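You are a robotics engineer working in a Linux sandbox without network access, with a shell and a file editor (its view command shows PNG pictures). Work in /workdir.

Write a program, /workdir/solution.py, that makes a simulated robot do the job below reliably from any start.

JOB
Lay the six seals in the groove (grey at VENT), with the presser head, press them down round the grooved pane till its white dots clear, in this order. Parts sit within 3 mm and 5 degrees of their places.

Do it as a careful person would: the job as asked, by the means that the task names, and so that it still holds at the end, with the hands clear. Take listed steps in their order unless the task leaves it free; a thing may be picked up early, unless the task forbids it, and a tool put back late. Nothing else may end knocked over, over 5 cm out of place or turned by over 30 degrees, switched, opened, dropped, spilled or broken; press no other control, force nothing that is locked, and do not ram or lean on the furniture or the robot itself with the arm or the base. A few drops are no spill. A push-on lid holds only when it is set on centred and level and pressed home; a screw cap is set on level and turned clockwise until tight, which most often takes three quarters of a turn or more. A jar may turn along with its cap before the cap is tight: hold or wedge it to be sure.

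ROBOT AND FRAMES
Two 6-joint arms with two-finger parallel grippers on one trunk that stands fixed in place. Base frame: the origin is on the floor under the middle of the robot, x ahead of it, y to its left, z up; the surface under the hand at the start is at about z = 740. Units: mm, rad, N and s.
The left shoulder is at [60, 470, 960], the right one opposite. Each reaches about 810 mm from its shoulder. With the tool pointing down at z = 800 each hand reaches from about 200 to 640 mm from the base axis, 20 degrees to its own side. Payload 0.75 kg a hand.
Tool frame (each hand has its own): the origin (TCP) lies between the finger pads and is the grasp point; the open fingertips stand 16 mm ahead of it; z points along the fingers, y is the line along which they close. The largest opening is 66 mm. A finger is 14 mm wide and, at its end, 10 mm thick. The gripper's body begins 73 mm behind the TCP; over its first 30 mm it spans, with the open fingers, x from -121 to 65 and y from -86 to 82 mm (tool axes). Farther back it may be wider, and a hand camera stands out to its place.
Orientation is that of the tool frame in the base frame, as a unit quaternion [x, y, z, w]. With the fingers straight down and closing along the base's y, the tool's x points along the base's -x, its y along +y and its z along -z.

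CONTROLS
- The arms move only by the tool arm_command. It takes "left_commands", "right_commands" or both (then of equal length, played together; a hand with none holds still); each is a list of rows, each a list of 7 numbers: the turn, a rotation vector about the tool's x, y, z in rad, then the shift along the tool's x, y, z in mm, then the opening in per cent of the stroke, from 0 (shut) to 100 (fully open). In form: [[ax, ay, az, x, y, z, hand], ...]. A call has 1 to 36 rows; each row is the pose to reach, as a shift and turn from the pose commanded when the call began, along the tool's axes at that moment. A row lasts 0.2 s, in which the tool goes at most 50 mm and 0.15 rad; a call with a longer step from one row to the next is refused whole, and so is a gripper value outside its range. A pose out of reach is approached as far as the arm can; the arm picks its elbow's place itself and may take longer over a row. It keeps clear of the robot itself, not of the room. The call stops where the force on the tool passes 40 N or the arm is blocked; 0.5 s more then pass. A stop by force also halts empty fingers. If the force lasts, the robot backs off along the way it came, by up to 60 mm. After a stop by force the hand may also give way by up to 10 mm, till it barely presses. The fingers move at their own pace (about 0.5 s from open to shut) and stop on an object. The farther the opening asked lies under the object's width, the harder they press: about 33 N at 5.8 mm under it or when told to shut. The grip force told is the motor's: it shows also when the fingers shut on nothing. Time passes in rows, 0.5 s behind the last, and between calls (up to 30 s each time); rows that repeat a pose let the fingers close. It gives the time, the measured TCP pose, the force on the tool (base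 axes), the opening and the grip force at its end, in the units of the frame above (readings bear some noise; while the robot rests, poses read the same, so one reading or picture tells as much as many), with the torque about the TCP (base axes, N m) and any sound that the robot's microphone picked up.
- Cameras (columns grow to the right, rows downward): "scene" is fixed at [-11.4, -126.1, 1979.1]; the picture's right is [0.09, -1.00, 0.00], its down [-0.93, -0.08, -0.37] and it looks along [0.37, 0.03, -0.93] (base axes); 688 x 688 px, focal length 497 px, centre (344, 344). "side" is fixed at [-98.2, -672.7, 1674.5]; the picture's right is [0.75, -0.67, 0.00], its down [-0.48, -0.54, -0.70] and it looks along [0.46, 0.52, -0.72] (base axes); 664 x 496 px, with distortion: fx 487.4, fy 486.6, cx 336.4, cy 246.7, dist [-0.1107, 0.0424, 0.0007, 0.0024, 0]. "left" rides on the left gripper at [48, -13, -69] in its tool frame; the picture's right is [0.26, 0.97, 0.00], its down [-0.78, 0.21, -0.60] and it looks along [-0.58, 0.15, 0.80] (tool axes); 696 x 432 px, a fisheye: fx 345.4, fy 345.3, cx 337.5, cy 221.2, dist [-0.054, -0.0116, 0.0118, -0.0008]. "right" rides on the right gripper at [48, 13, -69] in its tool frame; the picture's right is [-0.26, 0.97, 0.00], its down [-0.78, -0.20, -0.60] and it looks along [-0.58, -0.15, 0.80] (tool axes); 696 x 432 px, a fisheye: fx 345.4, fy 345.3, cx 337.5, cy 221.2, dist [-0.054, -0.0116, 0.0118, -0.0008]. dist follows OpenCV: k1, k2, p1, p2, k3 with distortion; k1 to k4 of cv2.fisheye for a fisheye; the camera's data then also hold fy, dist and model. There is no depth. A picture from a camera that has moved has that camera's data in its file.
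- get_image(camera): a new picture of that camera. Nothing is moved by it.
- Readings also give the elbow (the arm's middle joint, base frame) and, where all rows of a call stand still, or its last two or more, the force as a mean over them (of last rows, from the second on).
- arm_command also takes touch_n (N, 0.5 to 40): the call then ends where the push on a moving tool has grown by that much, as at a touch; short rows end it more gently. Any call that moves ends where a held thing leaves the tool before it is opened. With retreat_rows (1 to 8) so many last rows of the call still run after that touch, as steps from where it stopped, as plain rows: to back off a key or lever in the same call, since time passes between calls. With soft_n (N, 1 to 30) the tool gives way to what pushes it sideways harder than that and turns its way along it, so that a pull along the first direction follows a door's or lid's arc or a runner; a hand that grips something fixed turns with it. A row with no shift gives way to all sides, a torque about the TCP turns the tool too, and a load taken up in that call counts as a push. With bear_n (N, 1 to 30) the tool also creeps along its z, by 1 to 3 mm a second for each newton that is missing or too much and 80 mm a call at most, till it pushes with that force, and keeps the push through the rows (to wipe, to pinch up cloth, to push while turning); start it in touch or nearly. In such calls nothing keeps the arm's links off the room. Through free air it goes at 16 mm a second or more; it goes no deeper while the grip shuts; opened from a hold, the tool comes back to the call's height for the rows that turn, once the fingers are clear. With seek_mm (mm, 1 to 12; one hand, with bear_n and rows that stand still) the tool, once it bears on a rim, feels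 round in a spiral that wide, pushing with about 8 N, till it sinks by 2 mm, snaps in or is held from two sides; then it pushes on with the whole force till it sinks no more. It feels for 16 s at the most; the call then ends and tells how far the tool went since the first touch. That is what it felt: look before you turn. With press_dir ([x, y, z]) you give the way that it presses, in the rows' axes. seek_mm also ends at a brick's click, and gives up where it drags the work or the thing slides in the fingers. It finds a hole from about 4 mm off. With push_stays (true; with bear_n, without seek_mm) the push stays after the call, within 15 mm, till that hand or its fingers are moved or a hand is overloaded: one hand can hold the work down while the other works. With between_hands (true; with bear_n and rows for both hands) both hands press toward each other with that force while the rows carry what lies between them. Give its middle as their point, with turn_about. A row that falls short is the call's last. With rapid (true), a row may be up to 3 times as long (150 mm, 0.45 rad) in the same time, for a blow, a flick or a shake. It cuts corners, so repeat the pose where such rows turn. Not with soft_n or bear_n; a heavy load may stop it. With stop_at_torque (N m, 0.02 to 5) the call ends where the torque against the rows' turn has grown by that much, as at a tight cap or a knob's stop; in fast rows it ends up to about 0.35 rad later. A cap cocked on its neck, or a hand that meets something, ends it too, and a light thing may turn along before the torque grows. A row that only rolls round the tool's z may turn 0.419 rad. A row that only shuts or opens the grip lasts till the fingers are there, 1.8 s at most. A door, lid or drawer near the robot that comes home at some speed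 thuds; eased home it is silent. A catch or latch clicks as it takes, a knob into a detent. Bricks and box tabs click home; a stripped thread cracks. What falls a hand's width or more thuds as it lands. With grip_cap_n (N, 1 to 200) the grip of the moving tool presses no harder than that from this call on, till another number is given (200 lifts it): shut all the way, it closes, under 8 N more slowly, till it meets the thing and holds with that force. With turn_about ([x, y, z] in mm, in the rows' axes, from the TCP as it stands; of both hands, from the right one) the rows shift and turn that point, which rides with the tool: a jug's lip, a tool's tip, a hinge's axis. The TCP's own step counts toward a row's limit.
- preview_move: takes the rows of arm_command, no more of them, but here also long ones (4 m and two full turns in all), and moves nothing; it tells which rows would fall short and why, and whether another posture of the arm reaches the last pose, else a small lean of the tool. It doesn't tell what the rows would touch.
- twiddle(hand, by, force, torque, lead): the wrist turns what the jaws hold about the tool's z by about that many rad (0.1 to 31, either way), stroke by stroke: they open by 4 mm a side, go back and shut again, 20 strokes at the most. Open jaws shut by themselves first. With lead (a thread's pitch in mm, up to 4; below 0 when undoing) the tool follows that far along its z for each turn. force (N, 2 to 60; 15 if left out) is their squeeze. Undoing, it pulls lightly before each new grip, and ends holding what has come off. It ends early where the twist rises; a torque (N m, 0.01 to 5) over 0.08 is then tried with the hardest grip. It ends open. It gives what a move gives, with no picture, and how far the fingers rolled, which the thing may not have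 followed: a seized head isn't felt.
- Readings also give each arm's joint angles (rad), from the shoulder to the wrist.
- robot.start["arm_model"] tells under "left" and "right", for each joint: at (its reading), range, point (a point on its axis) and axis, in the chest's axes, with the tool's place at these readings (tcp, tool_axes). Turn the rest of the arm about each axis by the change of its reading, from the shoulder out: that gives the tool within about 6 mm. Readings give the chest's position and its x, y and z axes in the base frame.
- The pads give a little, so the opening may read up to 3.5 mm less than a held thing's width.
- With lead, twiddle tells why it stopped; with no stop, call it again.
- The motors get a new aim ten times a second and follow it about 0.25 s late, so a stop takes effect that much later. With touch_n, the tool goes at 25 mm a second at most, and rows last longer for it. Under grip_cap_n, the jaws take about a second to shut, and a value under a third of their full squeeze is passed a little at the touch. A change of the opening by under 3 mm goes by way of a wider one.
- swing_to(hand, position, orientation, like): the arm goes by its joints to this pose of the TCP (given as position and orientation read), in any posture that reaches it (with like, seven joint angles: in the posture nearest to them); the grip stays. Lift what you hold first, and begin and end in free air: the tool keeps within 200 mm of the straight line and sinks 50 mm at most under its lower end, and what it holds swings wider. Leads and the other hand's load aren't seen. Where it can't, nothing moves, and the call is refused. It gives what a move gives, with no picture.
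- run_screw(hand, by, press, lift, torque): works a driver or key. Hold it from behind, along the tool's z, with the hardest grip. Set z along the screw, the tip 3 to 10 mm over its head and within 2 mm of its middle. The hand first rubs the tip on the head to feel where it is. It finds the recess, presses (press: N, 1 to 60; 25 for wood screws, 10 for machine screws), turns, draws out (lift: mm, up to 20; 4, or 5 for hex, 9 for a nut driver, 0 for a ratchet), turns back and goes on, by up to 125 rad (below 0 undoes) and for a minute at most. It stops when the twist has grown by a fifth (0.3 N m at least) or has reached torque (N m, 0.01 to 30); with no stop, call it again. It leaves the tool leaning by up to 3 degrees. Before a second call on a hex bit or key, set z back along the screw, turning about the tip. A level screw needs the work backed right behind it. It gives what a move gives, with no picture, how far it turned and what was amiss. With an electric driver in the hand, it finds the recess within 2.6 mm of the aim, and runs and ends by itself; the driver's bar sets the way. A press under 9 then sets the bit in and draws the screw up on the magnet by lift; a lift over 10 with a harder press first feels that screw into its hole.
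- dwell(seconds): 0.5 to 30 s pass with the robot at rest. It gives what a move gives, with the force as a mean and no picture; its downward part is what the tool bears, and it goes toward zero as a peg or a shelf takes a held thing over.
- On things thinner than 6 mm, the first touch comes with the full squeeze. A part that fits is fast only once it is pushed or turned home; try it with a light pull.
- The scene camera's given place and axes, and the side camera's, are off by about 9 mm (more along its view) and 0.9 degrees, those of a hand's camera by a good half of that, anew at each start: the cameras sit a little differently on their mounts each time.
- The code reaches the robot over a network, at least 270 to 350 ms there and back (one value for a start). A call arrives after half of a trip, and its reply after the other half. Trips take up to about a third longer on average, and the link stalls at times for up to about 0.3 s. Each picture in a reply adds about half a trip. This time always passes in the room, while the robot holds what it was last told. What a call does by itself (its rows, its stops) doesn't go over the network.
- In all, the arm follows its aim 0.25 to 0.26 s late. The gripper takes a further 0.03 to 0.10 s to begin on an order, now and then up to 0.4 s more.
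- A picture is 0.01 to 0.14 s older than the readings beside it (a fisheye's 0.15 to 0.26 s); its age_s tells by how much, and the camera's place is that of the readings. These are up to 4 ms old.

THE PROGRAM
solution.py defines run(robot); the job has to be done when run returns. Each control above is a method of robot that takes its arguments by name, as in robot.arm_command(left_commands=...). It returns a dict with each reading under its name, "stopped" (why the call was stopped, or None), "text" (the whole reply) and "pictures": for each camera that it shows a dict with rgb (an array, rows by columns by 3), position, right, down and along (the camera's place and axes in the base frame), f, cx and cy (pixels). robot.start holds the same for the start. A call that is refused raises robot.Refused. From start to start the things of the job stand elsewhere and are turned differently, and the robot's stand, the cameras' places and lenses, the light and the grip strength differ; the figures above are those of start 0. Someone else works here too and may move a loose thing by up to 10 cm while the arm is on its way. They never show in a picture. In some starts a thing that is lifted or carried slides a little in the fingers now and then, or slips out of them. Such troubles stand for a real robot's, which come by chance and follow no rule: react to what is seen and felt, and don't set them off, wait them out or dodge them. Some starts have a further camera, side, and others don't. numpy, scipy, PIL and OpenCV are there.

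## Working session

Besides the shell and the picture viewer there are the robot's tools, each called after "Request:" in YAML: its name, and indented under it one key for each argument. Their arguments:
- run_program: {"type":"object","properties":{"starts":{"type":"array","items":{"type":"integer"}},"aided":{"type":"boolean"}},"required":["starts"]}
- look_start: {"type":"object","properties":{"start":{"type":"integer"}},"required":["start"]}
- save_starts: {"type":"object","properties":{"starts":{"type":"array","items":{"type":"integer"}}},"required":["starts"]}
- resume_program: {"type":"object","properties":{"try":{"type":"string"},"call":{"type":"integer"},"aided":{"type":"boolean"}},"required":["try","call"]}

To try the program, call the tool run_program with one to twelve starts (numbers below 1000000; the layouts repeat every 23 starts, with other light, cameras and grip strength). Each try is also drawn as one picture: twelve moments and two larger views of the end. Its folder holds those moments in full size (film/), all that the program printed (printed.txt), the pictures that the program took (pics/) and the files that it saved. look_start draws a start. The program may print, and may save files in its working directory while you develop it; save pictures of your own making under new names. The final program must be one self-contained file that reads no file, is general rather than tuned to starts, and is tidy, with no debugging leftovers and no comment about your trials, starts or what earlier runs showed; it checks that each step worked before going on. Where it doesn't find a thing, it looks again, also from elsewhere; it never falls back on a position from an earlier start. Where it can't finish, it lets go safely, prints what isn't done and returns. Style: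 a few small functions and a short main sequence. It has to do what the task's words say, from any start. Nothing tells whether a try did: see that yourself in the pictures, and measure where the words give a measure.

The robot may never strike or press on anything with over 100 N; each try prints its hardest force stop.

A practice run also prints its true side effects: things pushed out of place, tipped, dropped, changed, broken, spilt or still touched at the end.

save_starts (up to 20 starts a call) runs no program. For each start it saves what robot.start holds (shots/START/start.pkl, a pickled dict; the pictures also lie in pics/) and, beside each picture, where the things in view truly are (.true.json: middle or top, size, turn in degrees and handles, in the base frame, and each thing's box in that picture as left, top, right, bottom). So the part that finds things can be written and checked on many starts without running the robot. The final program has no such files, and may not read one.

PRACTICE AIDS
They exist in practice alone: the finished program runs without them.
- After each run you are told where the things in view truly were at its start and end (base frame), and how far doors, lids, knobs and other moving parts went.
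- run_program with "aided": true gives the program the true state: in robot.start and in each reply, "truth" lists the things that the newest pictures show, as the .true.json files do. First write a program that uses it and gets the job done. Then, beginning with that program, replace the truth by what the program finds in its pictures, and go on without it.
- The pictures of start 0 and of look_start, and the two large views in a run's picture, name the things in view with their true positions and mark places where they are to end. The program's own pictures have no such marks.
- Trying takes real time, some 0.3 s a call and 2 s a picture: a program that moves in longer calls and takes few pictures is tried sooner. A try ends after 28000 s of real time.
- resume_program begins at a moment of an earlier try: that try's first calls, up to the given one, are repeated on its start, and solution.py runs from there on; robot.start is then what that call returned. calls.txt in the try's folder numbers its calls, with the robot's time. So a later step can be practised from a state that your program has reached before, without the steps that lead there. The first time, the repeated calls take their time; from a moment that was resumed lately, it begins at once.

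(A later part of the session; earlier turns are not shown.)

```bash
cd /workdir && cat src/d_arm.py src/e_search.py
```

```text
# ---------------------------------------------------------------- arms

class Arm:
    """One arm: its kinematics, the errors of its readings, and moves that allow for friction."""

    JOINTS = [0, 1, 3, 4, 5, 6]
    SHOULDER = np.eye(6)[1]
    FRICTION = np.array([2.5, 20.5, 5.5, 2.5, 3.5, 3.5]) / 1000     # a moving joint trails its aim by this
    GIVE = np.array([4.5, 4.5, 4.5, 20, 20, 20]) / 1e6              # and yields by this to each N mm

    def __init__(self, robot, side):
        self.robot, self.side = robot, side
        model, chest = robot.start["arm_model"][side], np.array(robot.start["chest position"])
        self.at, self.range = (np.array(model[key])[self.JOINTS] for key in ("at", "range"))
        self.points = np.array(model["point"])[self.JOINTS] + chest
        self.axes = unit(np.array(model["axis"])[self.JOINTS])
        self.home = pose(model["tcp"] + chest, Rotation.from_matrix(np.transpose(model["tool_axes"])).as_rotvec())
        self.shoulder = self.points[1]
        self.lens = View(robot.start["pictures"][side])
        self.told_mount = inv(self.home) @ self.lens.camera
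        self.mount = self.told_mount          # of the camera, from the fingers
        self.errors = np.zeros(12)            # of the six joints' zeros and of the hand's seat
        self.sag = np.array([0, -0.01, 0, 0, 0, 0])    # how far the aim must lie off to bear the arm's weight
        self.opening = STROKE
        self.load = self.held = None          # the thing between the fingers, and its pose in the hand
        self.failed = []                      # poses at which something did not work
        self.read(robot.start)
        self.aim = self.forward(self.joints)

    def links(self, q):
        frames = [np.eye(4)]
        for point, axis, angle in zip(self.points, self.axes, q - self.at):
            turn = pose(turn=axis * angle)
            turn[:3, 3] = point - turn[:3, :3] @ point
            frames.append(frames[-1] @ turn)
        return frames

    def forward(self, q):
        return self.links(q)[-1] @ self.home

    def jacobian(self, q, point):
        frames = np.array(self.links(q)[:6])
        axes = np.einsum("nij,nj->ni", frames[:, :3, :3], self.axes)
        pivots = np.einsum("nij,nj->ni", frames[:, :3, :3], self.points) + frames[:, :3, 3]
        return np.vstack([np.cross(axes, point - pivots).T, axes.T])

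    def refine(self, q, T):
        for _ in range(3):
            now = self.forward(q)
            q = q + np.linalg.solve(self.jacobian(q, now[:3, 3]), difference(T, now))
        return q

    def inverse(self, T):
        """Joint angles, elbow up, that bring the read tool pose near T, or None."""
        upper, fore = self.points[2] - self.shoulder, self.points[4] - self.points[2]
        a, b = np.linalg.norm(upper), np.linalg.norm(fore)
        reach = apply(T @ inv(self.home), self.points[4]) - self.shoulder
        c = np.linalg.norm(reach)
        if not abs(a - b) + 1 < c < a + b:
            return None
        side = self.axes[1]
        q = self.at.copy()
        q[0] += angle_about(self.axes[0], upper + fore, reach)
        q[1] += angle_about(side, upper, UP) + np.arccos(reach[2] / c)
        q[1] -= np.arccos((a * a + c * c - b * b) / (2 * a * c))
        q[2] += np.arccos((c * c - a * a - b * b) / (2 * a * b)) - angle_about(side, upper, fore)
        rest = self.links(q)[3][:3, :3].T @ T[:3, :3]
        q[3] += angle_about(self.axes[3], self.home[:3, 2], rest[:, 2])
        q[4] += np.arccos(unit(fore) @ rest[:, 2]) - np.arccos(unit(fore) @ self.home[:3, 2])
        frame = self.links(q)[5][:3, :3]
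        q[5] += angle_about(self.axes[5], self.home[:3, 0], frame.T @ T[:3, 0])
        q[5] = (q[5] + np.pi) % (2 * np.pi) - np.pi
        return q

    def hand(self, q=None, errors=None):
        """Where the fingers truly are at these readings."""
        errors = self.errors if errors is None else errors
        return self.forward((self.joints if q is None else q) + errors[:6]) @ pose(errors[6:9], errors[9:])

    def joints_for(self, hand, exact=False):
        tool = hand @ inv(pose(self.errors[6:9], self.errors[9:]))
        q = self.inverse(tool)
        if q is None:
            return None
        return (self.refine(q, tool) if exact else q) - self.errors[:6]

    def strain(self, hand):
        """0 for an easy pose, growing toward the joints' ends, infinite beyond them."""
        q = self.joints_for(hand)
        if q is None:
            return np.inf
        room = min((q - self.range[:, 0]).min(), (self.range[:, 1] - q).min(), q[2] - 0.45, q[4] - 0.2, 1.5 - abs(q[3]))
        return np.inf if room < 0.025 else max(0.0, 1 - room / 0.2)

    def bounded(self, q):
        return np.clip(q, self.range[:, 0] + 0.004, self.range[:, 1] - 0.004)

    @contextmanager
    def trying(self, hand):
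        """Remembers a pose if the work at it fails, so that another one is preferred next time."""
        self.failed.append(hand)
        yield
        self.failed.pop()

    def read(self, reply):
        self.posture = reply[self.side + "_joint angles"]
        q = np.array(self.posture)[self.JOINTS]
        tcp = self.forward(q)[:3, 3]
        self.joints = q + np.linalg.pinv(self.jacobian(q, tcp)[:3]) @ (reply[self.side + "_position"] - tcp)
        self.gap = reply[self.side + "_gripper_width"]
        note("force", reply=reply, arm=self)

    def play(self, tools):
        """Sends tool poses as rows, with more rows between those that lie too far apart."""
        tools = [before @ pose(*(u * step)) for before, after in zip([self.aim, *tools], tools)
                 for step in [difference(inv(before) @ after, np.eye(4)).reshape(2, 3)]
                 for u in np.linspace(0, 1, 2 + int((np.linalg.norm(step, axis=1) / [48, 0.145]).max()))[1:]]
        for first in range(0, len(tools), 22):
            steps = [inv(self.aim) @ T for T in tools[first:first + 22]]
            rows = [[*map(float, turn_of(T)), *map(float, T[:3, 3]), 100 * self.opening / STROKE] for T in steps]
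            reply = self.robot.arm_command(**{self.side + "_commands": rows})
            self.read(reply)
            self.aim = self.aim @ steps[-1]
            if reply["stopped"] or "out of reach" in reply["text"]:
                self.stay()
                raise Trouble(reply["stopped"] or f"a move of the {self.side} arm fell short")
            if self.load and self.gap < 4:
                raise Trouble(f"the {self.load.kind} has slipped out")

    def stay(self):
        """Commands a known pose where the arm stands. Rows count from the commanded pose, which is never read."""
        self.aim = self.forward(self.led(self.joints))
        here = {"position": self.aim[:3, 3].tolist(),
                "orientation": Rotation.from_matrix(self.aim[:3, :3]).as_quat().tolist()}
        with suppress(self.robot.Refused):
            self.read(self.robot.swing_to(hand=self.side, like=self.posture, **here))

    def route(self, start, goal, bow, steps):
        """Tool poses on the way between joint angles: at an even climb, and drawn in toward the shoulder by bow."""
        tools = np.array([self.forward(start + u * (goal - start)) for u in steps])
        tools[:, 2, 3] = (1 - steps) * self.forward(start)[2, 3] + steps * self.forward(goal)[2, 3]
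        tools[:, :2, 3] += bow * np.sin(np.pi * steps)[:, None] * unit(self.shoulder[:2] - tools[:, :2, 3])
        return tools

    def led(self, q, way=0):
        """The aim that brings the joints to q when they go that way. The shoulder's load grows with the reach."""
        load = self.SHOULDER * (np.linalg.norm((self.forward(q)[:3, 3] - self.shoulder)[:2]) / 450 - 1)
        return self.bounded(q + self.sag - 0.028 * load + way * self.FRICTION * (1 + 0.7 * load))

    def drive(self, goal, pace=40.0, bow=0.0, learn=True):
        """Goes to joint angles, leading each joint by what weight and friction hold back."""
        way = np.sign(goal - self.joints) * (np.abs(goal - self.joints) > 0.0008)
        first, last = self.led(self.joints, way), self.led(goal, way)
        path = self.route(first, last, bow, np.linspace(0, 1, 9))
        steps = np.array([difference(b, a).reshape(2, 3) for a, b in zip(path, path[1:])])
        count = int(8 * (np.linalg.norm(steps, axis=2) / [pace, 0.13]).max()) + 1
        speeds = np.ones(count) if count < 3 else np.r_[0.3, 0.7, np.ones(count - 2), 0.6, 0.3, 0.1]
        self.play(self.route(first, last, bow, np.cumsum(speeds) / speeds.sum()))
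        short = goal - self.joints
        if np.abs(short).max() > 0.12:
            raise Trouble(f"the {self.side} arm is held back")
        if learn:
            share = np.interp(np.abs(short), [0, 0.005, 0.03], [0, 0.002, 0.025])
            self.sag = np.clip(self.sag + np.sign(short) * share, -0.06, 0.06)

    def solve(self, hand):
        q = self.joints_for(hand, exact=True)
        if q is None or (q < self.range[:, 0]).any() or (q > self.range[:, 1]).any():
            raise Trouble(f"a pose is beyond the {self.side} arm's reach")
        return q

    def move(self, hand, pace=40.0, learn=True):
        self.drive(self.solve(hand), pace, learn=learn)

    def nudge(self, target, body, learn=True):
        """A short move of a held body to target that spares the stickiest joints."""
        now = self.hand() @ body
        weight = 1 / np.array([0.15, 0.15, 0.3, 0.5 * DEG, 0.5 * DEG, 0.12 * DEG])
        slope = self.jacobian(self.joints + self.errors[:6], now[:3, 3]) * weight[:, None]
        spare = np.diag(1 / np.array([0.02, 0.05, 0.05, 0.004, 0.03, 0.02]) ** 2)
        way = np.linalg.solve(slope.T @ slope + spare, slope.T @ (weight * difference(target, now)))
        self.drive(self.joints + way, 6.0, learn=learn)

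    def push(self, point, force):
        """Bears straight down at a point, leading each joint by as much as that force makes it yield."""
        aim, lead = self.refine(self.joints, self.aim), -force * self.GIVE * self.jacobian(self.joints, point)[2]
        self.play([self.forward(self.bounded(aim + u * lead)) for u in (0.3, 0.6, 1, 1, 1, 1, 1, 1)])

    def fingers(self, opening):
        """Stops leading the joints, so that the hand neither bears down nor creeps, and sets the opening."""
        self.drive(self.joints, learn=False)
        self.opening = opening
        self.play([self.aim] * 3)

    def sees(self, point):
        """Whether a point in the hand's frame lies below the picture's upper edge."""
        return self.lens.project([point], self.lens.camera @ inv(self.mount))[0, 1] > 14

    def picture(self):
        return View(self.robot.get_image(camera=self.side)["pictures"][self.side])

    def placed(self, view, q):
        """Puts a picture where the camera was at these readings, and masks the fingers in it."""
        view.camera = self.hand(q) @ self.mount
        view.hide(finger_pieces(self.gap), self.hand(q))
        return view

    def look(self):
        return self.placed(self.picture(), self.joints)

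    def find_mount(self, views):
        """Finds how the camera sits on the hand, from the fingers in its pictures."""
        starts = [pose(shift) for shift in (np.zeros(3), *7 * np.eye(3), *-7 * np.eye(3))]
        seats, outline = [], finger_outline(self.gap)
        for view in views:
            view.camera = self.told_mount
            fingers, share, _ = best_fit(view, starts, outline, [4] * 3 + [0.01] * 3, (14, 10, 7, 5, 3, 1.5, 1))
            note("fingers", share, difference(fingers, np.eye(4)))
            if share > 0.6:
                seats.append(difference(fingers, np.eye(4)))
        if not seats:
            raise Trouble(f"the {self.side} hand's camera can't make out the fingers")
        self.mount = inv(pose(*np.median(seats, axis=0).reshape(2, 3))) @ self.told_mount
# ---------------------------------------------------------------- searching a picture

CELL = 3.0
GRID = np.stack(np.meshgrid(np.arange(60, 960, CELL), np.arange(-900, 960, CELL), indexing="ij"), -1)


def cells(points):
    index = np.round((np.asarray(points)[..., :2] - GRID[0, 0]) / CELL).astype(int)
    return np.clip(index[..., 0], 0, GRID.shape[0] - 1), np.clip(index[..., 1], 0, GRID.shape[1] - 1)


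def morph(image, operation, width):
    disc = cv2.getStructuringElement(cv2.MORPH_ELLIPSE, (int(width / CELL) | 1,) * 2)
    return cv2.morphologyEx(image.astype(np.float32), operation, disc)


def from_above(view, z):
    """The picture as a map of the level z."""
    return view.sample(view.project(np.dstack([GRID, np.full(GRID.shape[:2], z)])))


def beyond_pane(pane, points):
    """How far points lie outside the pane's edge."""
    local = np.abs((points[..., :2] - pane[:2, 3]) @ pane[:2, :2]) - (GROOVE_HALF - BEND)
    return np.linalg.norm(np.maximum(local, 0), axis=-1) - (BEND + PANE_RIM)


def part_of(thing):
    return "corner" if thing.kind in ON_EDGE else thing.kind


def middle_line(thing):
    return (thing.pose @ STATIONS[thing.kind])[:, :3, 3]


def centre(thing):
    return thing.pose[:3, 3] if thing.kind == "presser" else middle_line(thing).mean(0)


def apart(thing, other):
    return np.linalg.norm((centre(thing) - centre(other))[:2])


def on_table(thing):
    return centre(thing)[2] < TABLE + 8


def distance_map(points):
    free = np.ones(GRID.shape[:2], np.uint8)
    free[cells(np.reshape(points, (-1, 3)))] = 0
    return CELL * np.minimum(cv2.distanceTransform(free, cv2.DIST_L2, 5), 999)


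def ridges(shade, seen, full):
    """For twelve directions: how much darker a strip is than both its flanks, from 0 to 1."""
    shade, maps = np.log(shade + 10), []
    middle, around = morph(shade, cv2.MORPH_DILATE, 9), np.where(seen, shade, np.median(shade[seen]))
    for angle in np.arange(12) * np.pi / 12:
        step = np.array([-np.sin(angle), np.cos(angle)]) / CELL
        flanks = [np.maximum(*(np.roll(around, np.round(side * far * step).astype(int), (0, 1)) for far in (12, 19)))
                  for side in (1, -1)]
        maps.append(np.clip((np.minimum(*flanks) - middle) / full, 0, 1) * seen)
    return np.array(maps, np.float32)


def cast(points, height, eye):
    """Where points that stand so high above a map's level appear in it. The eye's z counts from that level too."""
    return points + (points - eye[:2]) * height / (eye[2] - height)


def match(maps, frames, places, yaws, eye=(0, 0, np.inf)):
    """Scores a line through frames, for every yaw and place, on maps by direction."""
    scores = []
    for yaw in yaws:
        turned = flat(0, 0, 0, yaw) @ frames
        direction = np.round(np.arctan2(turned[:, 1, 0], turned[:, 0, 0]) * 12 / np.pi).astype(int) % 12
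        points = cast(places[:, None] + turned[:, :2, 3], turned[:, 2:3, 3], eye)
        scores.append(maps[(direction, *cells(points))].mean(1))
    return np.array(scores)


def best_pose(scores, places, yaws, z):
    yaw, place = np.unravel_index(scores.argmax(), scores.shape)
    return flat(*places[place], z, yaws[yaw])


def spot_pane(view, guess=None):
    """Finds the groove's ring, anywhere or near a guess. Gives its pose and a score up to 1."""
    rgb, seen = from_above(view, PANE_TOP)
    maps = ridges(rgb[..., 2], seen, 0.2)
    if guess is None:
        places = GRID[50:210:3, ::3].reshape(-1, 2)
        yaws = np.arange(-90, 90, 6) * DEG
        guess = best_pose(match(maps, GROOVE[::4], places, yaws), places, yaws, PANE_TOP)
    places, yaws = GRID[np.linalg.norm(GRID - guess[:2, 3], axis=2) < 60], yaw_of(guess) + np.arange(-8, 9, 2) * DEG
    scores = match(maps, GROOVE, places, yaws)
    return best_pose(scores, places, yaws, PANE_TOP), scores.max()


def vent_sign(view, pane):
    """Above zero where the bluish VENT label is at the pane's -x, below zero where it is opposite."""
    patch = np.stack([*np.meshgrid(np.arange(57, 70), np.arange(-16, 17)), np.zeros((33, 13))], -1)
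    (near, seen), (far, also) = (view.sample(view.project(side * patch, pane)) for side in (-1, 1))
    return np.median((near - far) @ [0, -1, 1]) * (seen & also).mean()


def seal_scores(maps, kind, places, yaws, eye):
    """How much of a seal's length shows, less what shows past its ends. Lying flat counts as likelier."""
    half = HALF_LENGTH[kind]
    past = np.array([station(kind, s) for s in (-half - 7, half + 7)])
    return (2 * half * match(maps, STATIONS[kind][1:-1:2], places, yaws, eye)
            - 15 * match(np.maximum(maps, 0), past, places, yaws, eye) - 22 * (kind in ON_EDGE))


def spot_seals(view, pane, allowed, laid, expected):
    """Finds the loose seals where allowed, the clearest first. Parts under the pane count as unknown.

    A corner on its edge is only looked for where that kind is expected.
    """
    z = TABLE + 9
    rgb, seen = from_above(view, z)
    eye, red, shade = view.camera[:3, 3] - z * UP, rgb[..., 0], np.maximum(rgb @ [0, 1, -0.6], 0)
    if not (seen & allowed).any():
        return []
    on_pane = GRID + (eye[:2] - GRID) * (PANE_TOP - z) / eye[2]
    edge, bright, wood = beyond_pane(pane, GRID), *(np.percentile(c[seen & allowed], 60) for c in (red, shade))
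    seen &= distance_map([point for seal in laid for point in middle_line(seal)])[cells(on_pane)] > 17
    unknown = ~seen | ((beyond_pane(pane, on_pane) < 3) & (edge > -30))
    tint = np.log((red + 15) / (rgb[..., 1] + 15))
    plain = np.abs(tint - np.median(tint[seen & allowed]) + 0.07) < 0.2
    maps = ridges(np.minimum(shade, 0.85 * wood), seen, 0.25) * (allowed & plain)
    maps = np.where(unknown, np.maximum(2 * maps - 1, 0), 2 * maps - 1)
    places, yaws = GRID[allowed & ((maps.max(0) > 0.3) | (unknown & (np.abs(edge) < 30)))], np.arange(0, 360, 4) * DEG
    found = []
    while len(places) and len(found) < 8:
        feet = {kind: places + (eye[:2] - places) * station(kind, 0)[2, 3] / eye[2]
                for kind in ("corner", "straight", *ON_EDGE.keys() & {expected})}
        scores = {kind: seal_scores(maps, kind, feet[kind], yaws, eye) for kind in feet}
        kind = max(scores, key=lambda kind: scores[kind].max())
        if scores[kind].max() < 35:
            break
        seal = Thing(kind, best_pose(scores[kind], feet[kind], yaws, TABLE))
        line = cells(cast(middle_line(seal)[:, :2], STATIONS[kind][:, 2:3, 3], eye))
        shown = maps.max(0)[line] > 0.3
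        if kind == "straight" and np.median(red[line][shown]) > 0.38 * bright:
            seal.kind = "vent"
        if (shown & (beyond_pane(pane, on_pane[line]) < -5)).mean() > 0.35:
            seal.pose[:3, 3] = *on_pane[cells(seal.pose[:3, 3])], PANE_TOP
        found.append(seal)
        maps[:, distance_map(np.c_[GRID[line], shown]) < 11] = -1
        places = places[np.max([*scores.values()], axis=(0, 1)) > 35]
    return found


def spot_presser(view, pane, allowed):
    """Finds the blue knob, on the table or on the pane: a list with the presser, or an empty one."""
    for z, possible in ((TABLE, beyond_pane(pane, GRID) > 8), (PANE_TOP, beyond_pane(pane, GRID) < 8)):
        rgb, seen = from_above(view, z + 38)
        blue = ((rgb[..., 2] > 1.25 * rgb[..., 0] + 10) & seen).astype(np.float32)
        score = (2 * cv2.GaussianBlur(blue, (0, 0), 3) - 2.5 * cv2.GaussianBlur(blue, (0, 0), 10)) * allowed
        best = np.unravel_index(score.argmax(), score.shape)
        if score[best] > 0.5 and possible[best]:
            return [Thing("presser", flat(*GRID[best], z, 0))]
    return []


def spot_table(view, pane):
    """Gives the table's area and the part of it that large, unknown things cover."""
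    rgb, seen = from_above(view, TABLE)
    edge = beyond_pane(pane, GRID)
    red, green, blue = np.log((rgb + 1) / np.median(rgb[seen & (edge > 20) & (edge < 80)], axis=0)).transpose(2, 0, 1)
    glaring = (rgb[..., 1] > 245) & (rgb[..., 1] - rgb[..., 2] > 28)
    bare = seen & (glaring | ((blue - green < 0.16) & (np.abs(red - green) < 0.15) & (green > -0.7)))
    _, parts = cv2.connectedComponents((morph(bare, cv2.MORPH_OPEN, 15) > 0).astype(np.uint8) | (edge < 20))
    table = np.zeros(GRID.shape[:2], np.uint8)
    cv2.fillConvexPoly(table, cv2.convexHull(cv2.findNonZero((parts == parts[cells(pane[:3, 3])]).astype(np.uint8))), 1)
    covered = morph(morph((table > 0) & ~bare & (edge > 20), cv2.MORPH_CLOSE, 15), cv2.MORPH_OPEN, 90)
    return table > 0, (covered > 0) & seen
```

```bash
cd /workdir && cat src/f_bench.py src/g_plan.py
```

```text
# ---------------------------------------------------------------- the bench

def downward(heading, lean):
    """A hand that points down, its camera at the back, its fingers leaning forward to the heading."""
    return flat(0, 0, 0, heading) @ pose(turn=(0, np.pi - lean, 0))


def fit_pane(view, guess, shift=2, turn=0.01, reaches=(5, 3, 2, 1.5, 1)):
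    """Fits the pane, allowing for a camera that is shifted and turned. Also gives the share that matches."""
    doubt = [shift] * 3 + [turn] * 3
    pane, share, _ = fit(view, guess, lambda eye: PANE_OUTLINE, doubt, reaches, inv(guess) @ view.camera)
    note("pane", share, _, difference(pane, guess), view=view, items=[(pane, lambda eye: PANE_OUTLINE)])
    return (pane if share > 0.4 else guess), share


def camera_by_pane(view, guess):
    """The camera's pose in the pane's frame, from a picture whose own pose may be far off; or None."""
    told = view.camera
    for tilt in [np.zeros(3), *0.06 * np.eye(3), *-0.06 * np.eye(3)]:
        view.camera = told @ pose(turn=tilt)
        pane, share = fit_pane(view, spot_pane(view, guess)[0], 15, 0.1, (12, 12, 8, 5, 3, 2, 1.5, 1))
        if share > 0.75:
            return inv(pane) @ view.camera
    return None


class Bench:
    """The two arms and what is known of the pane and the things round it."""

    def __init__(self, robot):
        self.robot, self.arms = robot, [Arm(robot, side) for side in ("left", "right")]
        self.cameras = [name for name in ("scene", "side") if name in robot.start["pictures"]]
        self.things, self.phantoms = [], []       # loose things; things that were seen and proved not to be there
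        self.laid = {}                            # the seals in the groove, by their slots
        self.pressed, self.done = set(), set()    # the dots that were pressed; the slots whose dots have cleared
        self.home = None                          # where the presser stood
        self.pane = spot_pane(View(robot.start["pictures"]["scene"]))[0]
        self.ground = np.full(GRID.shape[:2], TABLE)

    def heights(self, without=None):
        """How high things stand on the table, as a map."""
        heights = self.ground.copy()
        for thing in [*self.things, *self.laid.values()]:
            if thing is without:
                continue
            if thing.kind == "presser":
                parts = [(thing.pose[:3, 3], DISC_RADIUS, DISC_TOP), (thing.pose[:3, 3], KNOB_RADIUS, KNOB_TOP)]
            else:
                parts = [(middle_line(thing), 6, SEAL_HEIGHT)]
            for line, radius, top in parts:
                under = distance_map(line) < radius + 3
                heights[under] = np.maximum(heights[under], line[..., 2].max() + top)
        return heights

    def find_pane(self):
        for arm in self.arms:
            arm.stay()
            self.park(arm)
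        for name in 2 * self.cameras:
            view = View(self.robot.get_image(camera=name)["pictures"][name])
            pane, score = spot_pane(view)
            if score > 0.6:
                self.pane = pane @ flat(0, 0, 0, np.pi * (vent_sign(view, pane) < 0))
                self.map_table(view)
                self.arms.sort(key=lambda arm: np.linalg.norm(arm.shoulder - pane[:3, 3]))
                return
        raise Trouble("the pane is not in sight")

    def map_table(self, view):
        """Maps what stands fixed: the pane, its holder's hoses, large things such as the leaflet, and the robot."""
        table, covered = spot_table(view, self.pane)
        local = (GRID - self.pane[:2, 3]) @ self.pane[:2, :2]
        hoses = (local[..., 0] > 110) & (local[..., 0] < 215) & (np.abs(local[..., 1]) < 70)
        covered = morph(covered, cv2.MORPH_DILATE, 25) > 0
        depth = CELL * cv2.distanceTransform(covered.astype(np.uint8), cv2.DIST_L2, 5)
        self.ground = TABLE + np.minimum(3 * depth, 280) + 20 * hoses
        self.ground[beyond_pane(self.pane, GRID) < 4] = PANE_TOP
        reach = np.min([np.linalg.norm(GRID - arm.shoulder[:2], axis=2) for arm in self.arms], axis=0)
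        self.ground[GRID[..., 0] < PLATFORM_FRONT] = PLATFORM_TOP
        self.ground[reach < 90] = 1100
        self.allowed = (morph(table & ~covered, cv2.MORPH_ERODE, 20) > 0) & ~hoses & (reach < 790)

    def fixed_view(self, name):
        """A picture from a fixed camera, shifted so that the pane lies where the hands found it."""
        view = View(self.robot.get_image(camera=name)["pictures"][name])
        view.camera[:2, 3] += self.pane[:2, 3] - spot_pane(view, self.pane)[0][:2, 3]
        return view

    def spot(self, view, allowed=True, expected=None):
        allowed = allowed & self.allowed
        seals = spot_seals(view, self.pane, allowed, self.laid.values(), expected)
        return seals + spot_presser(view, self.pane, allowed)

    def missing(self):
        needed = Counter(["presser", *(kind for index, (kind, _) in enumerate(SLOTS) if index not in self.laid)])
        return needed - Counter(part_of(thing) for thing in self.things)

    def searches(self):
        """What each fixed camera finds, and then what the hands' cameras find all over the table."""
        for name in self.cameras:
            view = self.fixed_view(name)
            for expected in (None, *ON_EDGE):
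                yield [thing for thing in self.spot(view, expected=expected)
                       if all(thing.kind != phantom.kind or apart(thing, phantom) > 25 for phantom in self.phantoms)]
        for arm in self.arms:
            arm.opening = STROKE
            for point in GRID[25::55, ::55][self.allowed[25::55, ::55]]:
                if self.nearest_arm(flat(*point, TABLE, 0)) is arm:
                    for hand in self.stands(arm, [[*point, PANE_TOP + 30]])[:1]:
                        self.travel(arm, hand)
                        yield self.spot(arm.look(), np.linalg.norm(GRID - point, axis=2) < 190)
            self.park(arm)

    def survey(self):
        """Finds the loose things anew, looking on from other places while some are missing."""
        for arm in self.arms:
            self.park(arm)
        self.things = []
        for found in self.searches():
            wanted = self.missing()
            for thing in found:
                if part_of(thing) in (wanted if on_table(thing) else self.missing()):
                    self.things = [other for other in self.things if apart(thing, other) > 18] + [thing]
            note("survey", [(t.kind, centre(t).round().tolist()) for t in found], dict(self.missing()))
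            if not self.missing():
                return

    def nearest_arm(self, place):
        return min(self.arms, key=lambda arm: np.linalg.norm(arm.shoulder - place[:3, 3]))

    def loose(self, kind):
        found = [thing for thing in self.things if thing.kind == kind]
        if not found:
            raise Trouble(f"no {kind} is in sight")
        return found

    def travel(self, arm, hand):
        """Goes to a pose by a way that clears what stands on the table."""
        goal, heights = arm.solve(hand), self.heights(arm.load)
        points = hand_points(arm.opening)
        if arm.load:
            points = np.vstack([points, apply(arm.held, pieces_of(arm.load.kind).reshape(-1, 3)[::7])])

        def room(bow):
            tools = arm.route(arm.joints + arm.errors[:6], goal + arm.errors[:6], bow, np.linspace(0.04, 0.96, 24))
            return min(20, *(clearance(heights, apply(tool, points)) for tool in tools)) - bow / 40

        arm.drive(goal, bow=max((0, 60, 120, 180), key=room))

    def park(self, arm):
        """Folds an arm and turns it away from the pane, out of the way and out of the cameras' sight."""
        toward = self.pane[:2, 3] - arm.shoulder[:2]
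        bearing = np.arctan2(toward[1], toward[0]) + np.sign(arm.shoulder[1]) * 115 * DEG
        rest = flat(*arm.shoulder[:2], arm.shoulder[2] + 30, bearing) @ pose((290, 0, 0)) @ downward(0, 0)
        if np.linalg.norm(arm.hand()[:3, 3] - rest[:3, 3]) > 120:
            self.travel(arm, rest)

    def stands(self, arm, points):
        """Easy hand poses from which the camera sees one of the points, the steepest and nearest first."""
        heights, body, found = self.heights(), hand_points(STROKE), []
        for point, far, heading, lean in itertools.product(points, (190, 260, 330), range(12), (0, 15, 30, 45)):
            hand = pose(point) @ downward(30 * heading * DEG, lean * DEG) @ pose((0.34 * far - 48, 0, 69 - 0.94 * far))
            if arm.strain(hand) < 0.4 and clearance(heights, apply(hand, body)) > 55:
                found.append((lean + far / 4, hand))
        return [hand for _, hand in sorted(found, key=lambda entry: entry[0])]

    def viewpoints(self, arm, count):
        """Hand poses, as unlike each other as can be, from which the camera sees the pane."""
        found = self.stands(arm, apply(self.pane, [[0, y, 0] for y in (0, 60, -60, 120, -120)]))[:120]
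        joints = np.array([arm.joints_for(hand) * [2, 2, 2, 2, 2, 0.7] for hand in found])
        chosen = [int(np.abs(joints[:, 5]).argmin())] if found else []
        while len(chosen) < min(count, len(found)):
            chosen.append(int(np.linalg.norm(joints[:, None] - joints[chosen], axis=2).min(1).argmax()))
        return [found[k] for k in sorted(chosen, key=lambda k: joints[k, 5])]

    def calibrate(self):
        """Finds each camera's seat from the fingers in its pictures, and the arms' errors from the pane."""
        sightings, prior = [], self.pane
        for arm in self.arms:
            shots = {}
            for hand in self.viewpoints(arm, 5):
                self.travel(arm, hand)
                shots[arm.picture()] = arm.joints
            self.park(arm)
            arm.find_mount(shots)
            for view in 2 * list(shots):
                if view in shots and (camera := camera_by_pane(arm.placed(view, shots[view]), self.pane)) is not None:
                    sightings.append((arm, shots.pop(view), camera))
                    self.solve_errors(sightings, prior)
            if sum(sighting[0] is arm for sighting in sightings) < 2:
                raise Trouble(f"the {arm.side} hand's camera can't make out the pane")
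        self.map_table(self.fixed_view(self.cameras[0]))

    def solve_errors(self, sightings, prior):
        """Finds the pane's pose and both arms' errors that explain all sightings best."""
        usual = np.r_[20, 20, 2 * DEG, 2 * [*np.array([1, 1, 1, 3, 1.5, 2]) * DEG, 1.5, 1.5, 1.5, *[0.4 * DEG] * 3]]

        def adopt(x):
            self.pane = prior @ flat(x[0], x[1], 0, x[2])
            self.arms[0].errors, self.arms[1].errors = x[3:].reshape(2, 12)

        def misses(x):
            adopt(x * usual)
            gaps = [difference(arm.hand(q) @ arm.mount, self.pane @ camera) for arm, q, camera in sightings]
            return np.r_[x, (gaps / np.repeat([1.0, 0.2 * DEG], 3)).ravel()]

        adopt(least_squares(misses, np.zeros(len(usual)), loss="soft_l1", f_scale=2).x * usual)
        note("solve", self.pane[:2, 3], self.arms[0].errors, self.arms[1].errors)


def clearance(heights, points):
    return (points[:, 2] - heights[cells(points)]).min()
# ---------------------------------------------------------------- planning

@dataclass
class Plan:
    cost: float
    arm: Arm
    grip: np.ndarray        # the hand in the thing's frame
    gap: float              # the opening with which the fingers go round it
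    target: np.ndarray


def seal_grip(kind, s, heading, lean):
    tips = station(kind, s) @ pose((0, 0, 5.8 + 5.5 * abs(np.sin(lean)))) @ downward(heading, lean)
    return tips @ pose((0, 0, -FINGERTIP))


def grips(arm, kind, exact=False):
    """Ways to hold a thing, with their costs. For exact work the camera must see a seal's near end."""
    found = []
    if kind == "presser":
        for heading, lean in itertools.product(np.arange(0, 360, 15) * DEG, np.arange(0, 46, 9) * DEG):
            tips = pose((0, 0, DISC_TOP + 2 + 12 * np.sin(lean))) @ downward(heading, lean)
            found.append((1.5 * lean, tips @ pose((0, 0, -FINGERTIP))))
        return sorted(found, key=lambda entry: entry[0])
    half, leans = HALF_LENGTH[kind], np.array([0, 12, 24, 35, -12, -24]) * DEG
    for s, heading, lean in itertools.product(np.arange(6 - half, half - 5, 4), (0, np.pi), leans):
        grip = seal_grip(kind, s, heading, lean)
        near_end = apply(inv(grip) @ station(kind, -half * np.cos(heading)), SEAL_HEIGHT * UP)
        if not exact or (abs(s) < 42 and arm.sees(near_end)):
            found.append(((s / 22) ** 2 + abs(lean) * (1.5 if lean > 0 else 2.5), grip))
    return sorted(found, key=lambda entry: entry[0])


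def effort(arm, hand, heights, kind):
    """The cost of having the open hand at a pose, and the widest opening that has room there."""
    for extra, cost in ((28, 0), (18, 0.3), (8, 1.5)):
        gap = extra + width_of(kind)
        if clearance(heights, apply(hand, hand_points(gap))) > 1:
            strain = max(arm.strain(hand), arm.strain(raised(hand, CARRY)))
            failures = sum(np.abs(difference(hand, other) * np.repeat([1, 60], 3)).max() < 10 for other in arm.failed)
            return cost + 2 * strain ** 2 + 4 * failures, min(gap - 4 * (extra > 8), 2 * DISC_RADIUS - 9)
    return np.inf, 0


def usable(arm, kind, places, choices, heights, most):
    """The cheapest of the grips that work at one of the places: (cost, grip, gap, place)."""
    found = []
    for cost, grip in choices:
        if len(found) >= most and cost >= found[most - 1][0]:
            break
        (extra, gap), place = min(((effort(arm, place @ grip, heights, kind), place) for place in places),
                                  key=lambda entry: entry[0][0])
        if extra < np.inf:
            found = sorted(found + [(cost + extra, grip, gap, place)], key=lambda entry: entry[0])
    return found[:most]


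def plan_move(arm, thing, holds, heights):
    """The best way to take a thing, among holds that are known to work at their targets; or None."""
    found = usable(arm, thing.kind, [thing.pose], [entry[:2] for entry in holds], heights, 1)
    if not found:
        return None
    cost, grip, gap, _ = found[0]
    return Plan(cost, arm, grip, gap, next(entry[3] for entry in holds if entry[1] is grip))


def turned(point):
    return [flat(*point, yaw) for yaw in np.arange(0, 360, 30) * DEG]


def free_places(bench, thing, heights, shared):
    """Places on the bare table for a thing: the nearest first, or those in easiest reach of both arms."""
    room = CELL * cv2.distanceTransform((bench.allowed & (heights <= TABLE)).astype(np.uint8), cv2.DIST_L2, 5)
    spots = GRID[::7, ::7][((room > 25) & (GRID[..., 0] > PLATFORM_FRONT + 90))[::7, ::7]]
    origins = [arm.shoulder for arm in bench.arms] if shared else [thing.pose[:3, 3]]
    reach = np.max([np.linalg.norm(spots - origin[:2], axis=1) for origin in origins], axis=0)
    for spot in spots[np.argsort(reach)[:120]]:
        if thing.kind == "presser":
            if room[cells(spot)] > DISC_RADIUS + 22:
                yield Thing(thing.kind, flat(*spot, TABLE, 0))
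            continue
        for place in turned([*spot, TABLE]):
            if room[cells(middle_line(Thing(thing.kind, place)))].min() > (55 if thing.kind in ON_EDGE else 24):
                yield Thing(thing.kind, place)


def some_places(bench, thing, shared):
    return [place.pose for place in itertools.islice(free_places(bench, thing, bench.heights(thing), shared), 48)]


def choose(bench, thing, arm, targets, choices):
    """Plans a thing's next move toward one of the targets, where arm is to set it down with one of the choices."""
    heights = bench.heights(thing)
    holds = usable(arm, thing.kind, targets, choices, heights, 60)
    direct = plan_move(arm, thing, holds, heights)
    if direct and direct.cost < 3.2:
        return direct
    options = [direct] if direct else []
    for first in bench.arms:
        takes = usable(first, thing.kind, [thing.pose], grips(first, thing.kind), heights, 10)
        tries, shared = 0, first is not arm or np.linalg.norm(thing.pose[:3, 3] - arm.shoulder) > 560
        for place in free_places(bench, thing, heights, shared) if takes else ():
            there = usable(first, thing.kind, [place.pose], [entry[:2] for entry in takes], heights, 1)
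            onward = there and plan_move(arm, place, holds[:24], heights)
            if onward:
                cost, grip, _, _ = there[0]
                gap = next(entry[2] for entry in takes if entry[1] is grip)
                options.append(Plan(3 + 0.5 * cost + onward.cost, first, grip, gap, place.pose))
                tries += 1
                if tries == 12:
                    break
    return min(options, key=lambda plan: plan.cost, default=None)


def slot_targets(bench, index, shift=0):
    kind, slot = SLOTS[index]
    place = bench.pane @ slot @ station(kind, shift)
    return [place] if kind == "corner" else [place, place @ flat(0, 0, 0, np.pi)]
```

```bash
cd /workdir && cat src/h_skills.py src/i_turn.py
```

```text
# ---------------------------------------------------------------- measuring with a hand's camera

def fit_loose(view, thing, starts, doubt, reaches):
    """The best fit of a thing, upright or, if it can lie so, on its side."""
    fits = [best_fit(view, starts, outline_of(thing.kind, on_side), doubt, reaches)
            for on_side in {False, thing.kind in ("straight", "vent")}]
    note("measure", thing.kind, *(f := max(fits, key=lambda found: found[1] * found[2]))[1:], difference(f[0], thing.pose), centre(Thing(thing.kind, f[0])), true(thing.kind, f[0]), view=view, items=[(f[0], outline_of(thing.kind))])
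    return max(fits, key=lambda found: found[1] * found[2])


def askew(view, thing):
    """Poses that look alike from the camera, in which a thing rests on the pane, on its edge or on a seal."""
    middle = pose(apply(inv(thing.pose), centre(thing)))
    ray = view.camera[:3, 3] - centre(thing)
    for z, turn in itertools.product(TABLE + np.array([8, 22, 36]), [np.zeros(3), *0.25 * circle(6)]):
        yield pose(ray * (z - centre(thing)[2]) / ray[2]) @ thing.pose @ middle @ pose(turn=turn) @ inv(middle)


def measure(bench, view, thing, wide):
    """Fits a loose thing's pose near where it is thought to be. Tells whether it is there."""
    bare, spin = view.hidden.copy(), 1e-4 if thing.kind == "presser" else 0.1
    if on_table(thing):
        view.hide(PANE_SLAB, bench.pane)
    lying = [1.5, 0.01, 0.01] if on_table(thing) else [2.5, 0.02, 0.05]
    starts = [thing.pose @ station(thing.kind, s) for s in ((0, -5, 5) if wide else (0,))]
    if wide and thing.kind == "presser":
        sight_line = unit((thing.pose - view.camera)[:3, 3] * [1, 1, 0])
        starts += [pose(far * sight_line) @ thing.pose for far in (-24, -12, 12, 24, 36)]
    reaches = (7, 5, 3, 2, 1.5) if wide else (4, 3, 2, 1)
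    found, share, count = fit_loose(view, thing, starts, [6, 6, *lying, spin], reaches)
    if wide and (share < 0.7 or beyond_pane(bench.pane, centre(thing)) < 50):
        view.hidden = bare
        other = fit_loose(view, thing, list(askew(view, thing)), [8, 8, 8, 0.15, 0.15, spin], (9, 7, 5, 3, 2, 1.5))
        if other[1] > 0.75 and other[2] > 1.25 * count:
            found, share, count = other
    if share < (0.75 if thing.kind in ON_EDGE else 0.5) or count < 18:
        return False
    thing.pose = found
    if not on_table(thing) and beyond_pane(bench.pane, centre(thing)) < -10:
        thing.pose = raised(found, max(0, PANE_TOP - GROOVE_DEPTH + 1 - centre(thing)[2]))
    return True


def inspect(bench, plan, thing):
    """Looks at a thing from above its grip, and finds it anew."""
    arm, hand = plan.arm, thing.pose @ plan.grip
    heights, body = bench.heights(), hand_points(STROKE)
    stands = [raised(hand @ pose((x, 0, -back)), up) for x, back, up in
              ((30, 100, 0), (0, 70, 40), (30, 70, 20), (10, 100, 0), (30, 30, 60), (0, 20, 60), (0, 0, CARRY))]
    stands.sort(key=lambda T: max(arm.strain(T), 0.5) + 9 * (clearance(heights, apply(T, body)) < 20))
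    arm.opening = STROKE
    for stand in [T for T in stands if arm.strain(T) < np.inf][:2]:
        bench.travel(arm, stand)
        view = arm.look()
        near = np.linalg.norm(GRID - thing.pose[:2, 3], axis=2) < 190
        seen = [other for other in bench.spot(view, near, thing.kind)
                if other.kind == thing.kind and apart(other, thing) < 40]
        note("spot", [(t.kind, centre(t).round()) for t in seen])
        if seen:
            thing.pose = min(seen, key=lambda other: apart(other, thing)).pose
        if measure(bench, view, thing, True):
            return
    bench.phantoms.append(thing)
    raise Trouble(f"the {thing.kind} is not where it was")


def holds_on_side(arm):
    return arm.load.kind != "presser" and arm.gap > 13.3


def measure_held(arm, view):
    """Fits the pose, in the hand, of the thing between the fingers, which may have slid since it was gripped."""
    kind, hand, pivot = arm.load.kind, arm.hand(), inv(arm.held) @ pose((0, 0, FINGERTIP - 4))
    small = [(0, 0, 0), (0, 3, 0), (0, 0, 0.07), (0, 0, -0.07), (-8, 0, 0), (-4, 0, 0), (4, 0, 0), (8, 0, 0)]
    large = list(itertools.product((0, -6, 6), (0, -4, 4, 8, 13, 18), np.arange(-4, 5) * 0.09))

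    def start(along, down, tilt):
        shift = pose(along * unit(pivot[:3, 0] * [1, 1, 0])) if kind == "presser" else station(kind, along)
        return hand @ arm.held @ shift @ pivot @ pose((0, 0, down), (0, tilt, 0)) @ inv(pivot)

    for slides, enough in ((small, 0.45), (large, 0.7)):
        found, share, count = best_fit(view, itertools.starmap(start, slides), outline_of(kind, holds_on_side(arm)),
                                       [3, 0.5, 1.2, 0.008, 0.03, 0.03], (3, 2, 1, 0.7), pivot)
        note("held", share, count, difference(inv(hand) @ found @ pivot, arm.held @ pivot) / np.repeat([1, DEG], 3), view=view, items=[(found, outline_of(kind))])
        if share > enough and count >= 12:
            break
    else:
        raise Trouble(f"the {kind} can't be made out in the fingers")
    held = inv(hand) @ found
    slid = difference(held @ pivot, arm.held @ pivot)
    if slid[2] > 4.5 or abs(slid[4]) > 0.17:
        arm.held = held
        raise Trouble(f"the {kind} has slid in the fingers")
    return held


# ---------------------------------------------------------------- taking and setting down

def settle(arm, hand):
    """Comes down to a pose. It never goes back up, since friction makes a short way up overshoot."""
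    for _ in range(4):
        arm.move(hand, 8)
        miss = difference(arm.hand(), hand)[:3]
        if np.abs(miss[:2]).max() < 2.2 and miss[2] < 1.2:
            return
    if np.abs(miss).max() > 6:
        raise Trouble(f"the {arm.side} hand does not get to its place")


def way_out(bench, arm, thing, hand):
    """The shortest shift, in the arm's reach, that brings a seal out from under the pane's edge."""
    def room(shift):
        return beyond_pane(bench.pane, middle_line(thing) + shift).min()

    if thing.kind == "presser" or not on_table(thing) or room(0) > 14:
        return np.zeros(3)
    for far, way in itertools.product(range(4, 200, 4), circle(24)):
        if room(far * way) > 14 and room(4 * way) > room(0) - 0.5:
            if max(arm.strain(pose(far * way + up * UP) @ hand) for up in (0, CARRY)) < np.inf:
                return far * way
    raise Trouble(f"the {thing.kind} can't be drawn out from under the pane")


def lift(arm, height=CARRY):
    arm.move(raised(arm.hand(), max(0, TABLE + height - (arm.hand() @ arm.held)[2, 3])), 20)


def grip(arm, thing, before, hand, gap):
    """Goes by way of before to hand, anew if it ends too deep, and grips a thing. Gives its pose in the hand."""
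    arm.opening = gap
    for _ in range(3):
        settle(arm, before)
        settle(arm, hand)
        if (inv(hand) @ arm.hand())[2, 3] < 2.4:
            break
    arm.fingers(0)
    note("gripped", arm.gap, difference(arm.hand(), hand)[:3])
    if abs(arm.gap - width_of(thing.kind)) > 4.5:
        raise Trouble(f"the fingers missed the {thing.kind}")
    miss = inv(arm.hand()) @ hand
    return pose((miss[0, 3], 0, miss[2, 3]), (0, turn_of(miss)[1], 0)) @ inv(hand) @ thing.pose


def take(bench, plan, thing):
    """Measures a thing once more from close by, grips it, lifts it and checks the hold."""
    arm = plan.arm
    arm.opening = STROKE
    bench.travel(arm, raised(thing.pose @ plan.grip, 45 if thing.kind == "presser" else 32))
    if not measure(bench, arm.look(), thing, False):
        raise Trouble(f"the {thing.kind} is not where it was")
    hand = thing.pose @ plan.grip
    shift = way_out(bench, arm, thing, hand)
    arm.held = grip(arm, thing, raised(hand, 26), hand, plan.gap)
    if shift.any():
        arm.move(pose(shift + 1.5 * UP) @ arm.hand(), 10)
        thing.pose = pose(shift) @ thing.pose
    if thing.kind == "presser" and bench.home is None:
        bench.home = thing.pose
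    arm.load = thing
    lift(arm)
    measure_held(arm, arm.look())


def release(arm):
    """Opens the fingers and lifts them off."""
    arm.load = None
    arm.fingers(min(arm.gap + 13, STROKE))
    arm.move(raised(arm.hand(), 50), 15, learn=False)


def set_down(bench, arm, place, height=CARRY):
    """Stands what the hand holds on the table."""
    bench.travel(arm, raised(place, TABLE + height - place[2, 3]) @ inv(arm.held))
    with suppress(Trouble):
        arm.held = measure_held(arm, arm.look())
    arm.move(raised(place, 8) @ inv(arm.held), 20)
    arm.move(raised(place, -2) @ inv(arm.held), 3, learn=False)
    arm.load.pose = place
    release(arm)


def fetch(bench, thing, arm, targets, choices):
    """Gets a thing into a hand, by way of the table if need be. Gives the target that the grip suits."""
    for _ in range(4):
        plan, looked = choose(bench, thing, arm, targets, choices), []
        while plan and plan.arm not in looked:
            looked.append(plan.arm)
            bench.park(next(other for other in bench.arms if other is not plan.arm))
            with plan.arm.trying(thing.pose @ plan.grip):
                inspect(bench, plan, thing)
            plan = choose(bench, thing, arm, targets, choices)
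        if not plan:
            break
        note("PLAN", thing.kind, plan.arm.side, plan.cost, plan.grip[:3, 3].round(), "lean", np.arcsin(-plan.grip[2, 0]) / DEG, plan.gap, plan.target[:3, 3].round())
        bench.park(next(other for other in bench.arms if other is not plan.arm))
        with plan.arm.trying(thing.pose @ plan.grip):
            take(bench, plan, thing)
        if any(plan.target is target for target in targets):
            return plan.target
        set_down(bench, plan.arm, plan.target)
    bench.phantoms.append(thing)
    raise Trouble(f"no way was found to take the {thing.kind}")


def let_go(bench):
    """Puts back what the hands hold, by a high way since it may hang askew, and lifts them clear."""
    for arm in bench.arms:
        for height in (CARRY + 40, CARRY):
            if arm.load and arm.gap > 4:
                with suppress(Trouble):
                    lift(arm, height)
                    set_down(bench, arm, arm.load.pose, height)
        if arm.load or arm.hand()[2, 3] < PANE_TOP + 30:
            release(arm)


# ---------------------------------------------------------------- laying a seal

def hide_laid(bench, view, pane):
    for index, other in bench.laid.items():
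        view.hide(pieces_of(other.kind), pane @ SLOTS[index][1])


def sight(bench, arm, pane):
    """One picture gives both the seal's pose in the hand and the pane's pose."""
    view = arm.look()
    held = measure_held(arm, view)
    hide_laid(bench, view, pane)
    view.hide(pieces_of(arm.load.kind), arm.hand() @ held)
    return held, fit_pane(view, pane)[0]


def offsets(arm, held, place):
    """How far points along the held seal lie from their places: along, across and above."""
    frames = STATIONS[arm.load.kind][::6]
    return (inv(place @ frames) @ arm.hand() @ held @ frames)[:, :3, 3]


def steer(arm, held, target):
    for _ in range(5):
        arm.nudge(target, held)
        if (np.abs(offsets(arm, held, target)).max(0) < [0.7, 1.0, 2]).all():
            break


def rub_in(arm, held, place):
    """Presses lightly and works the seal to and fro, so that its foot finds the groove between the dividers."""
    ahead, _, above = offsets(arm, held, place).mean(0)
    tool = arm.forward(arm.led(arm.solve(raised(place, max(above - 5.5, -2.5)) @ inv(held)), arm.SHOULDER))
    rows = np.arange(1, 23)[:, None]
    ways = np.sin(rows * [0.6, 1.15, 1.7]) * [-10 * np.sign(ahead), 4, 0.02] * np.interp(rows, [15, 22], [1, 0])
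    seals = [place @ station(arm.load.kind, along) @ flat(0, across, 0, yaw) for along, across, yaw in ways]
    arm.play([arm.forward(arm.bounded(arm.refine(arm.joints, seal @ inv(place) @ tool))) for seal in seals])


def short_of_glass(held, place):
    """The place, raised as far as a low grip needs to keep the fingertips from bearing on the glass."""
    tips = apply(inv(held), [[4.7 * sx, 7 * sy, FINGERTIP] for sx, sy in SIGNS])[:, 2].min()
    note("TIPS", tips)
    if tips < 0.5:
        raise Trouble("the fingers hold the seal too low to set it in the groove")
    return raised(place, max(0, GROOVE_DEPTH - 1 - tips))


def insert(arm, held, place):
    """Lowers the held seal into its place. Tells whether it went in."""
    def within(along, across, above):
        off = offsets(arm, held, place)
        note("OFF", across, off[[0, len(off) // 2, -1]].round(1).tolist(), arm.force.round())
        return (np.abs(off[:, :2]) < [along, across]).all() and off[:, 2].mean() < above

    arm.move(raised(place, 24) @ inv(held), 10)
    for height in (19, 8):
        steer(arm, held, raised(place, height))
    arm.nudge(raised(place, -1), held, learn=False)
    if within(1.1, 1.1, 0.6):
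        return True
    rub_in(arm, held, place)
    return within(3.5, 2.2, 1.5)


def lay(bench, arm, target):
    """Measures seal and groove from just inside the groove, where both are in plain sight, and lays the seal."""
    slot = inv(bench.pane) @ target
    beside = flat(*-28 * np.sign(slot[:3, 1] @ slot[:3, 3]) * slot[:2, 1], 0, 0) @ slot
    bench.travel(arm, raised(bench.pane @ beside, TABLE + CARRY - target[2, 3]) @ inv(arm.held))
    held, pane = sight(bench, arm, bench.pane)
    for attempt in range(3):
        if attempt:
            arm.move(raised(arm.hand(), 26), 8, learn=False)
        arm.move(raised(pane @ beside, 24) @ inv(held), 10)
        held, pane = sight(bench, arm, pane)
        try:
            if insert(arm, held, short_of_glass(held, pane @ slot)):
                break
        except Trouble:
            if attempt == 2:
                raise
    arm.load.pose = target
    release(arm)


# ---------------------------------------------------------------- pressing

def press(bench, arm, point):
    """Sets the presser's disc on a seal and bears down on it."""
    def cost(place):
        q = arm.joints_for(place @ inv(arm.held))
        return np.inf if q is None else arm.strain(place @ inv(arm.held)) + 0.1 * abs(q[5] - arm.joints[5])

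    place = min(turned(point), key=cost)
    bench.travel(arm, raised(place, 24) @ inv(arm.held))
    held = measure_held(arm, arm.look())
    arm.move(raised(place, 7) @ inv(held), 10)
    arm.move(raised(place, -1) @ inv(held), 3, learn=False)
    note("TOUCH", difference(arm.hand() @ held, place)[:3], arm.force)
    arm.push(point, PRESS_FORCE)
    note("PRESS", difference(arm.hand() @ held, place)[:3], arm.force)
    arm.move(raised(place, 24) @ inv(held), 10, learn=False)


def press_points(bench):
    """For each dot that is still to be pressed, in order round the pane, the point beside it on top of its seal."""
    dots = sorted(set(np.ndindex(DOTS.shape[:2])) - bench.pressed, key=lambda dot: np.arctan2(*DOTS[dot][1::-1]))
    line = GROOVE[:, :3, 3] + SEAL_HEIGHT * UP
    return {dot: apply(bench.pane, line[np.linalg.norm(line - DOTS[dot], axis=1).argmin()]) for dot in dots}
# ---------------------------------------------------------------- turning a seal that has fallen over
# A turn is the seal's new frame in its old one, and how far from its middle the second hand grips it.

HALF_TURN = pose((0, 0, SEAL_HEIGHT), (0, np.pi, 0)), -19
QUARTER_TURN = pose((0, SEAL_HEIGHT / 2, 6), (np.pi / 2, 0, 0)), 19


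def passing_grip(kind, s, way):
    return seal_grip(kind, s * way, np.pi * (way < 0), 30 * DEG)


def back(hand, far):
    return hand @ pose((0, 0, -far))


def meeting(giver, give, taker, receive):
    """A pose in the air for a seal, at which both hands hold it easily, each from its own side."""
    def cost(air):
        strain = giver.strain(air @ give)
        if strain < np.inf:
            strain += giver.strain(back(air @ give, 70))
            strain += sum(taker.strain(back(air @ receive, far)) for far in (0, 70))
        return strain + (air @ give - air @ receive)[:3, 2] @ unit(giver.shoulder - taker.shoulder)

    points = (giver.shoulder + taker.shoulder) / 2 + [[270, 0, -30], [270, 0, 40], [210, 0, -10]]
    turns = Rotation.from_euler("zyz", DEG * np.mgrid[:360:20, 10:180:20, :360:20].reshape(3, -1).T).as_rotvec()
    return min((pose(point, turn) for point in points for turn in turns), key=cost)


def withdraw(arm):
    arm.load = None
    arm.fingers(30)
    arm.move(back(arm.hand(), 70), 15, learn=False)


def turn_over(bench, seal, turn, s):
    """Passes a seal to the other hand, which grips it from another side and stands it on the table."""
    (giver, taker), places = bench.arms, some_places(bench, seal, shared=True)
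    fetch(bench, seal, giver, places, [(0, passing_grip(seal.kind, -19, way)) for way in (1, -1)])
    receive = passing_grip(seal.kind, -s, -np.sign(inv(giver.held)[0, 2])) @ pose((0, 0, 2))
    landings = usable(taker, seal.kind, places, [(0, receive)], bench.heights(seal), 1)
    if not landings:
        raise Trouble(f"there is no room to turn the {seal.kind} over")
    air = meeting(giver, inv(giver.held), taker, turn @ receive)
    bench.travel(giver, back(air @ inv(giver.held), 70))
    taker.opening = 40
    bench.travel(taker, back(air @ turn @ receive, 70))
    try:
        giver.move(air @ inv(giver.held), 15)
        offered = Thing(seal.kind, giver.hand() @ measure_held(giver, giver.look()) @ turn)
        note("OFFERED", centre(offered), view=taker.look(), items=[(offered.pose, outline_of(seal.kind))])
        taker.held = grip(taker, offered, back(offered.pose @ receive, 26), offered.pose @ receive, 40)
    except Trouble:
        withdraw(taker)
        bench.park(taker)
        raise
    taker.load, seal.pose = seal, landings[0][3]
    withdraw(giver)
    taker.move(back(taker.hand(), 70), 15)
    bench.park(giver)
    set_down(bench, taker, seal.pose)


def tip_over(bench, seal):
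    """Sets a corner that stands on its edge down at a slant, so that it falls flat."""
    arm = bench.nearest_arm(seal.pose)
    places = [place @ pose((0, 0, 10), (30 * DEG, 0, 0)) for place in some_places(bench, seal, shared=False)]
    set_down(bench, arm, fetch(bench, seal, arm, places, grips(arm, seal.kind)))
```

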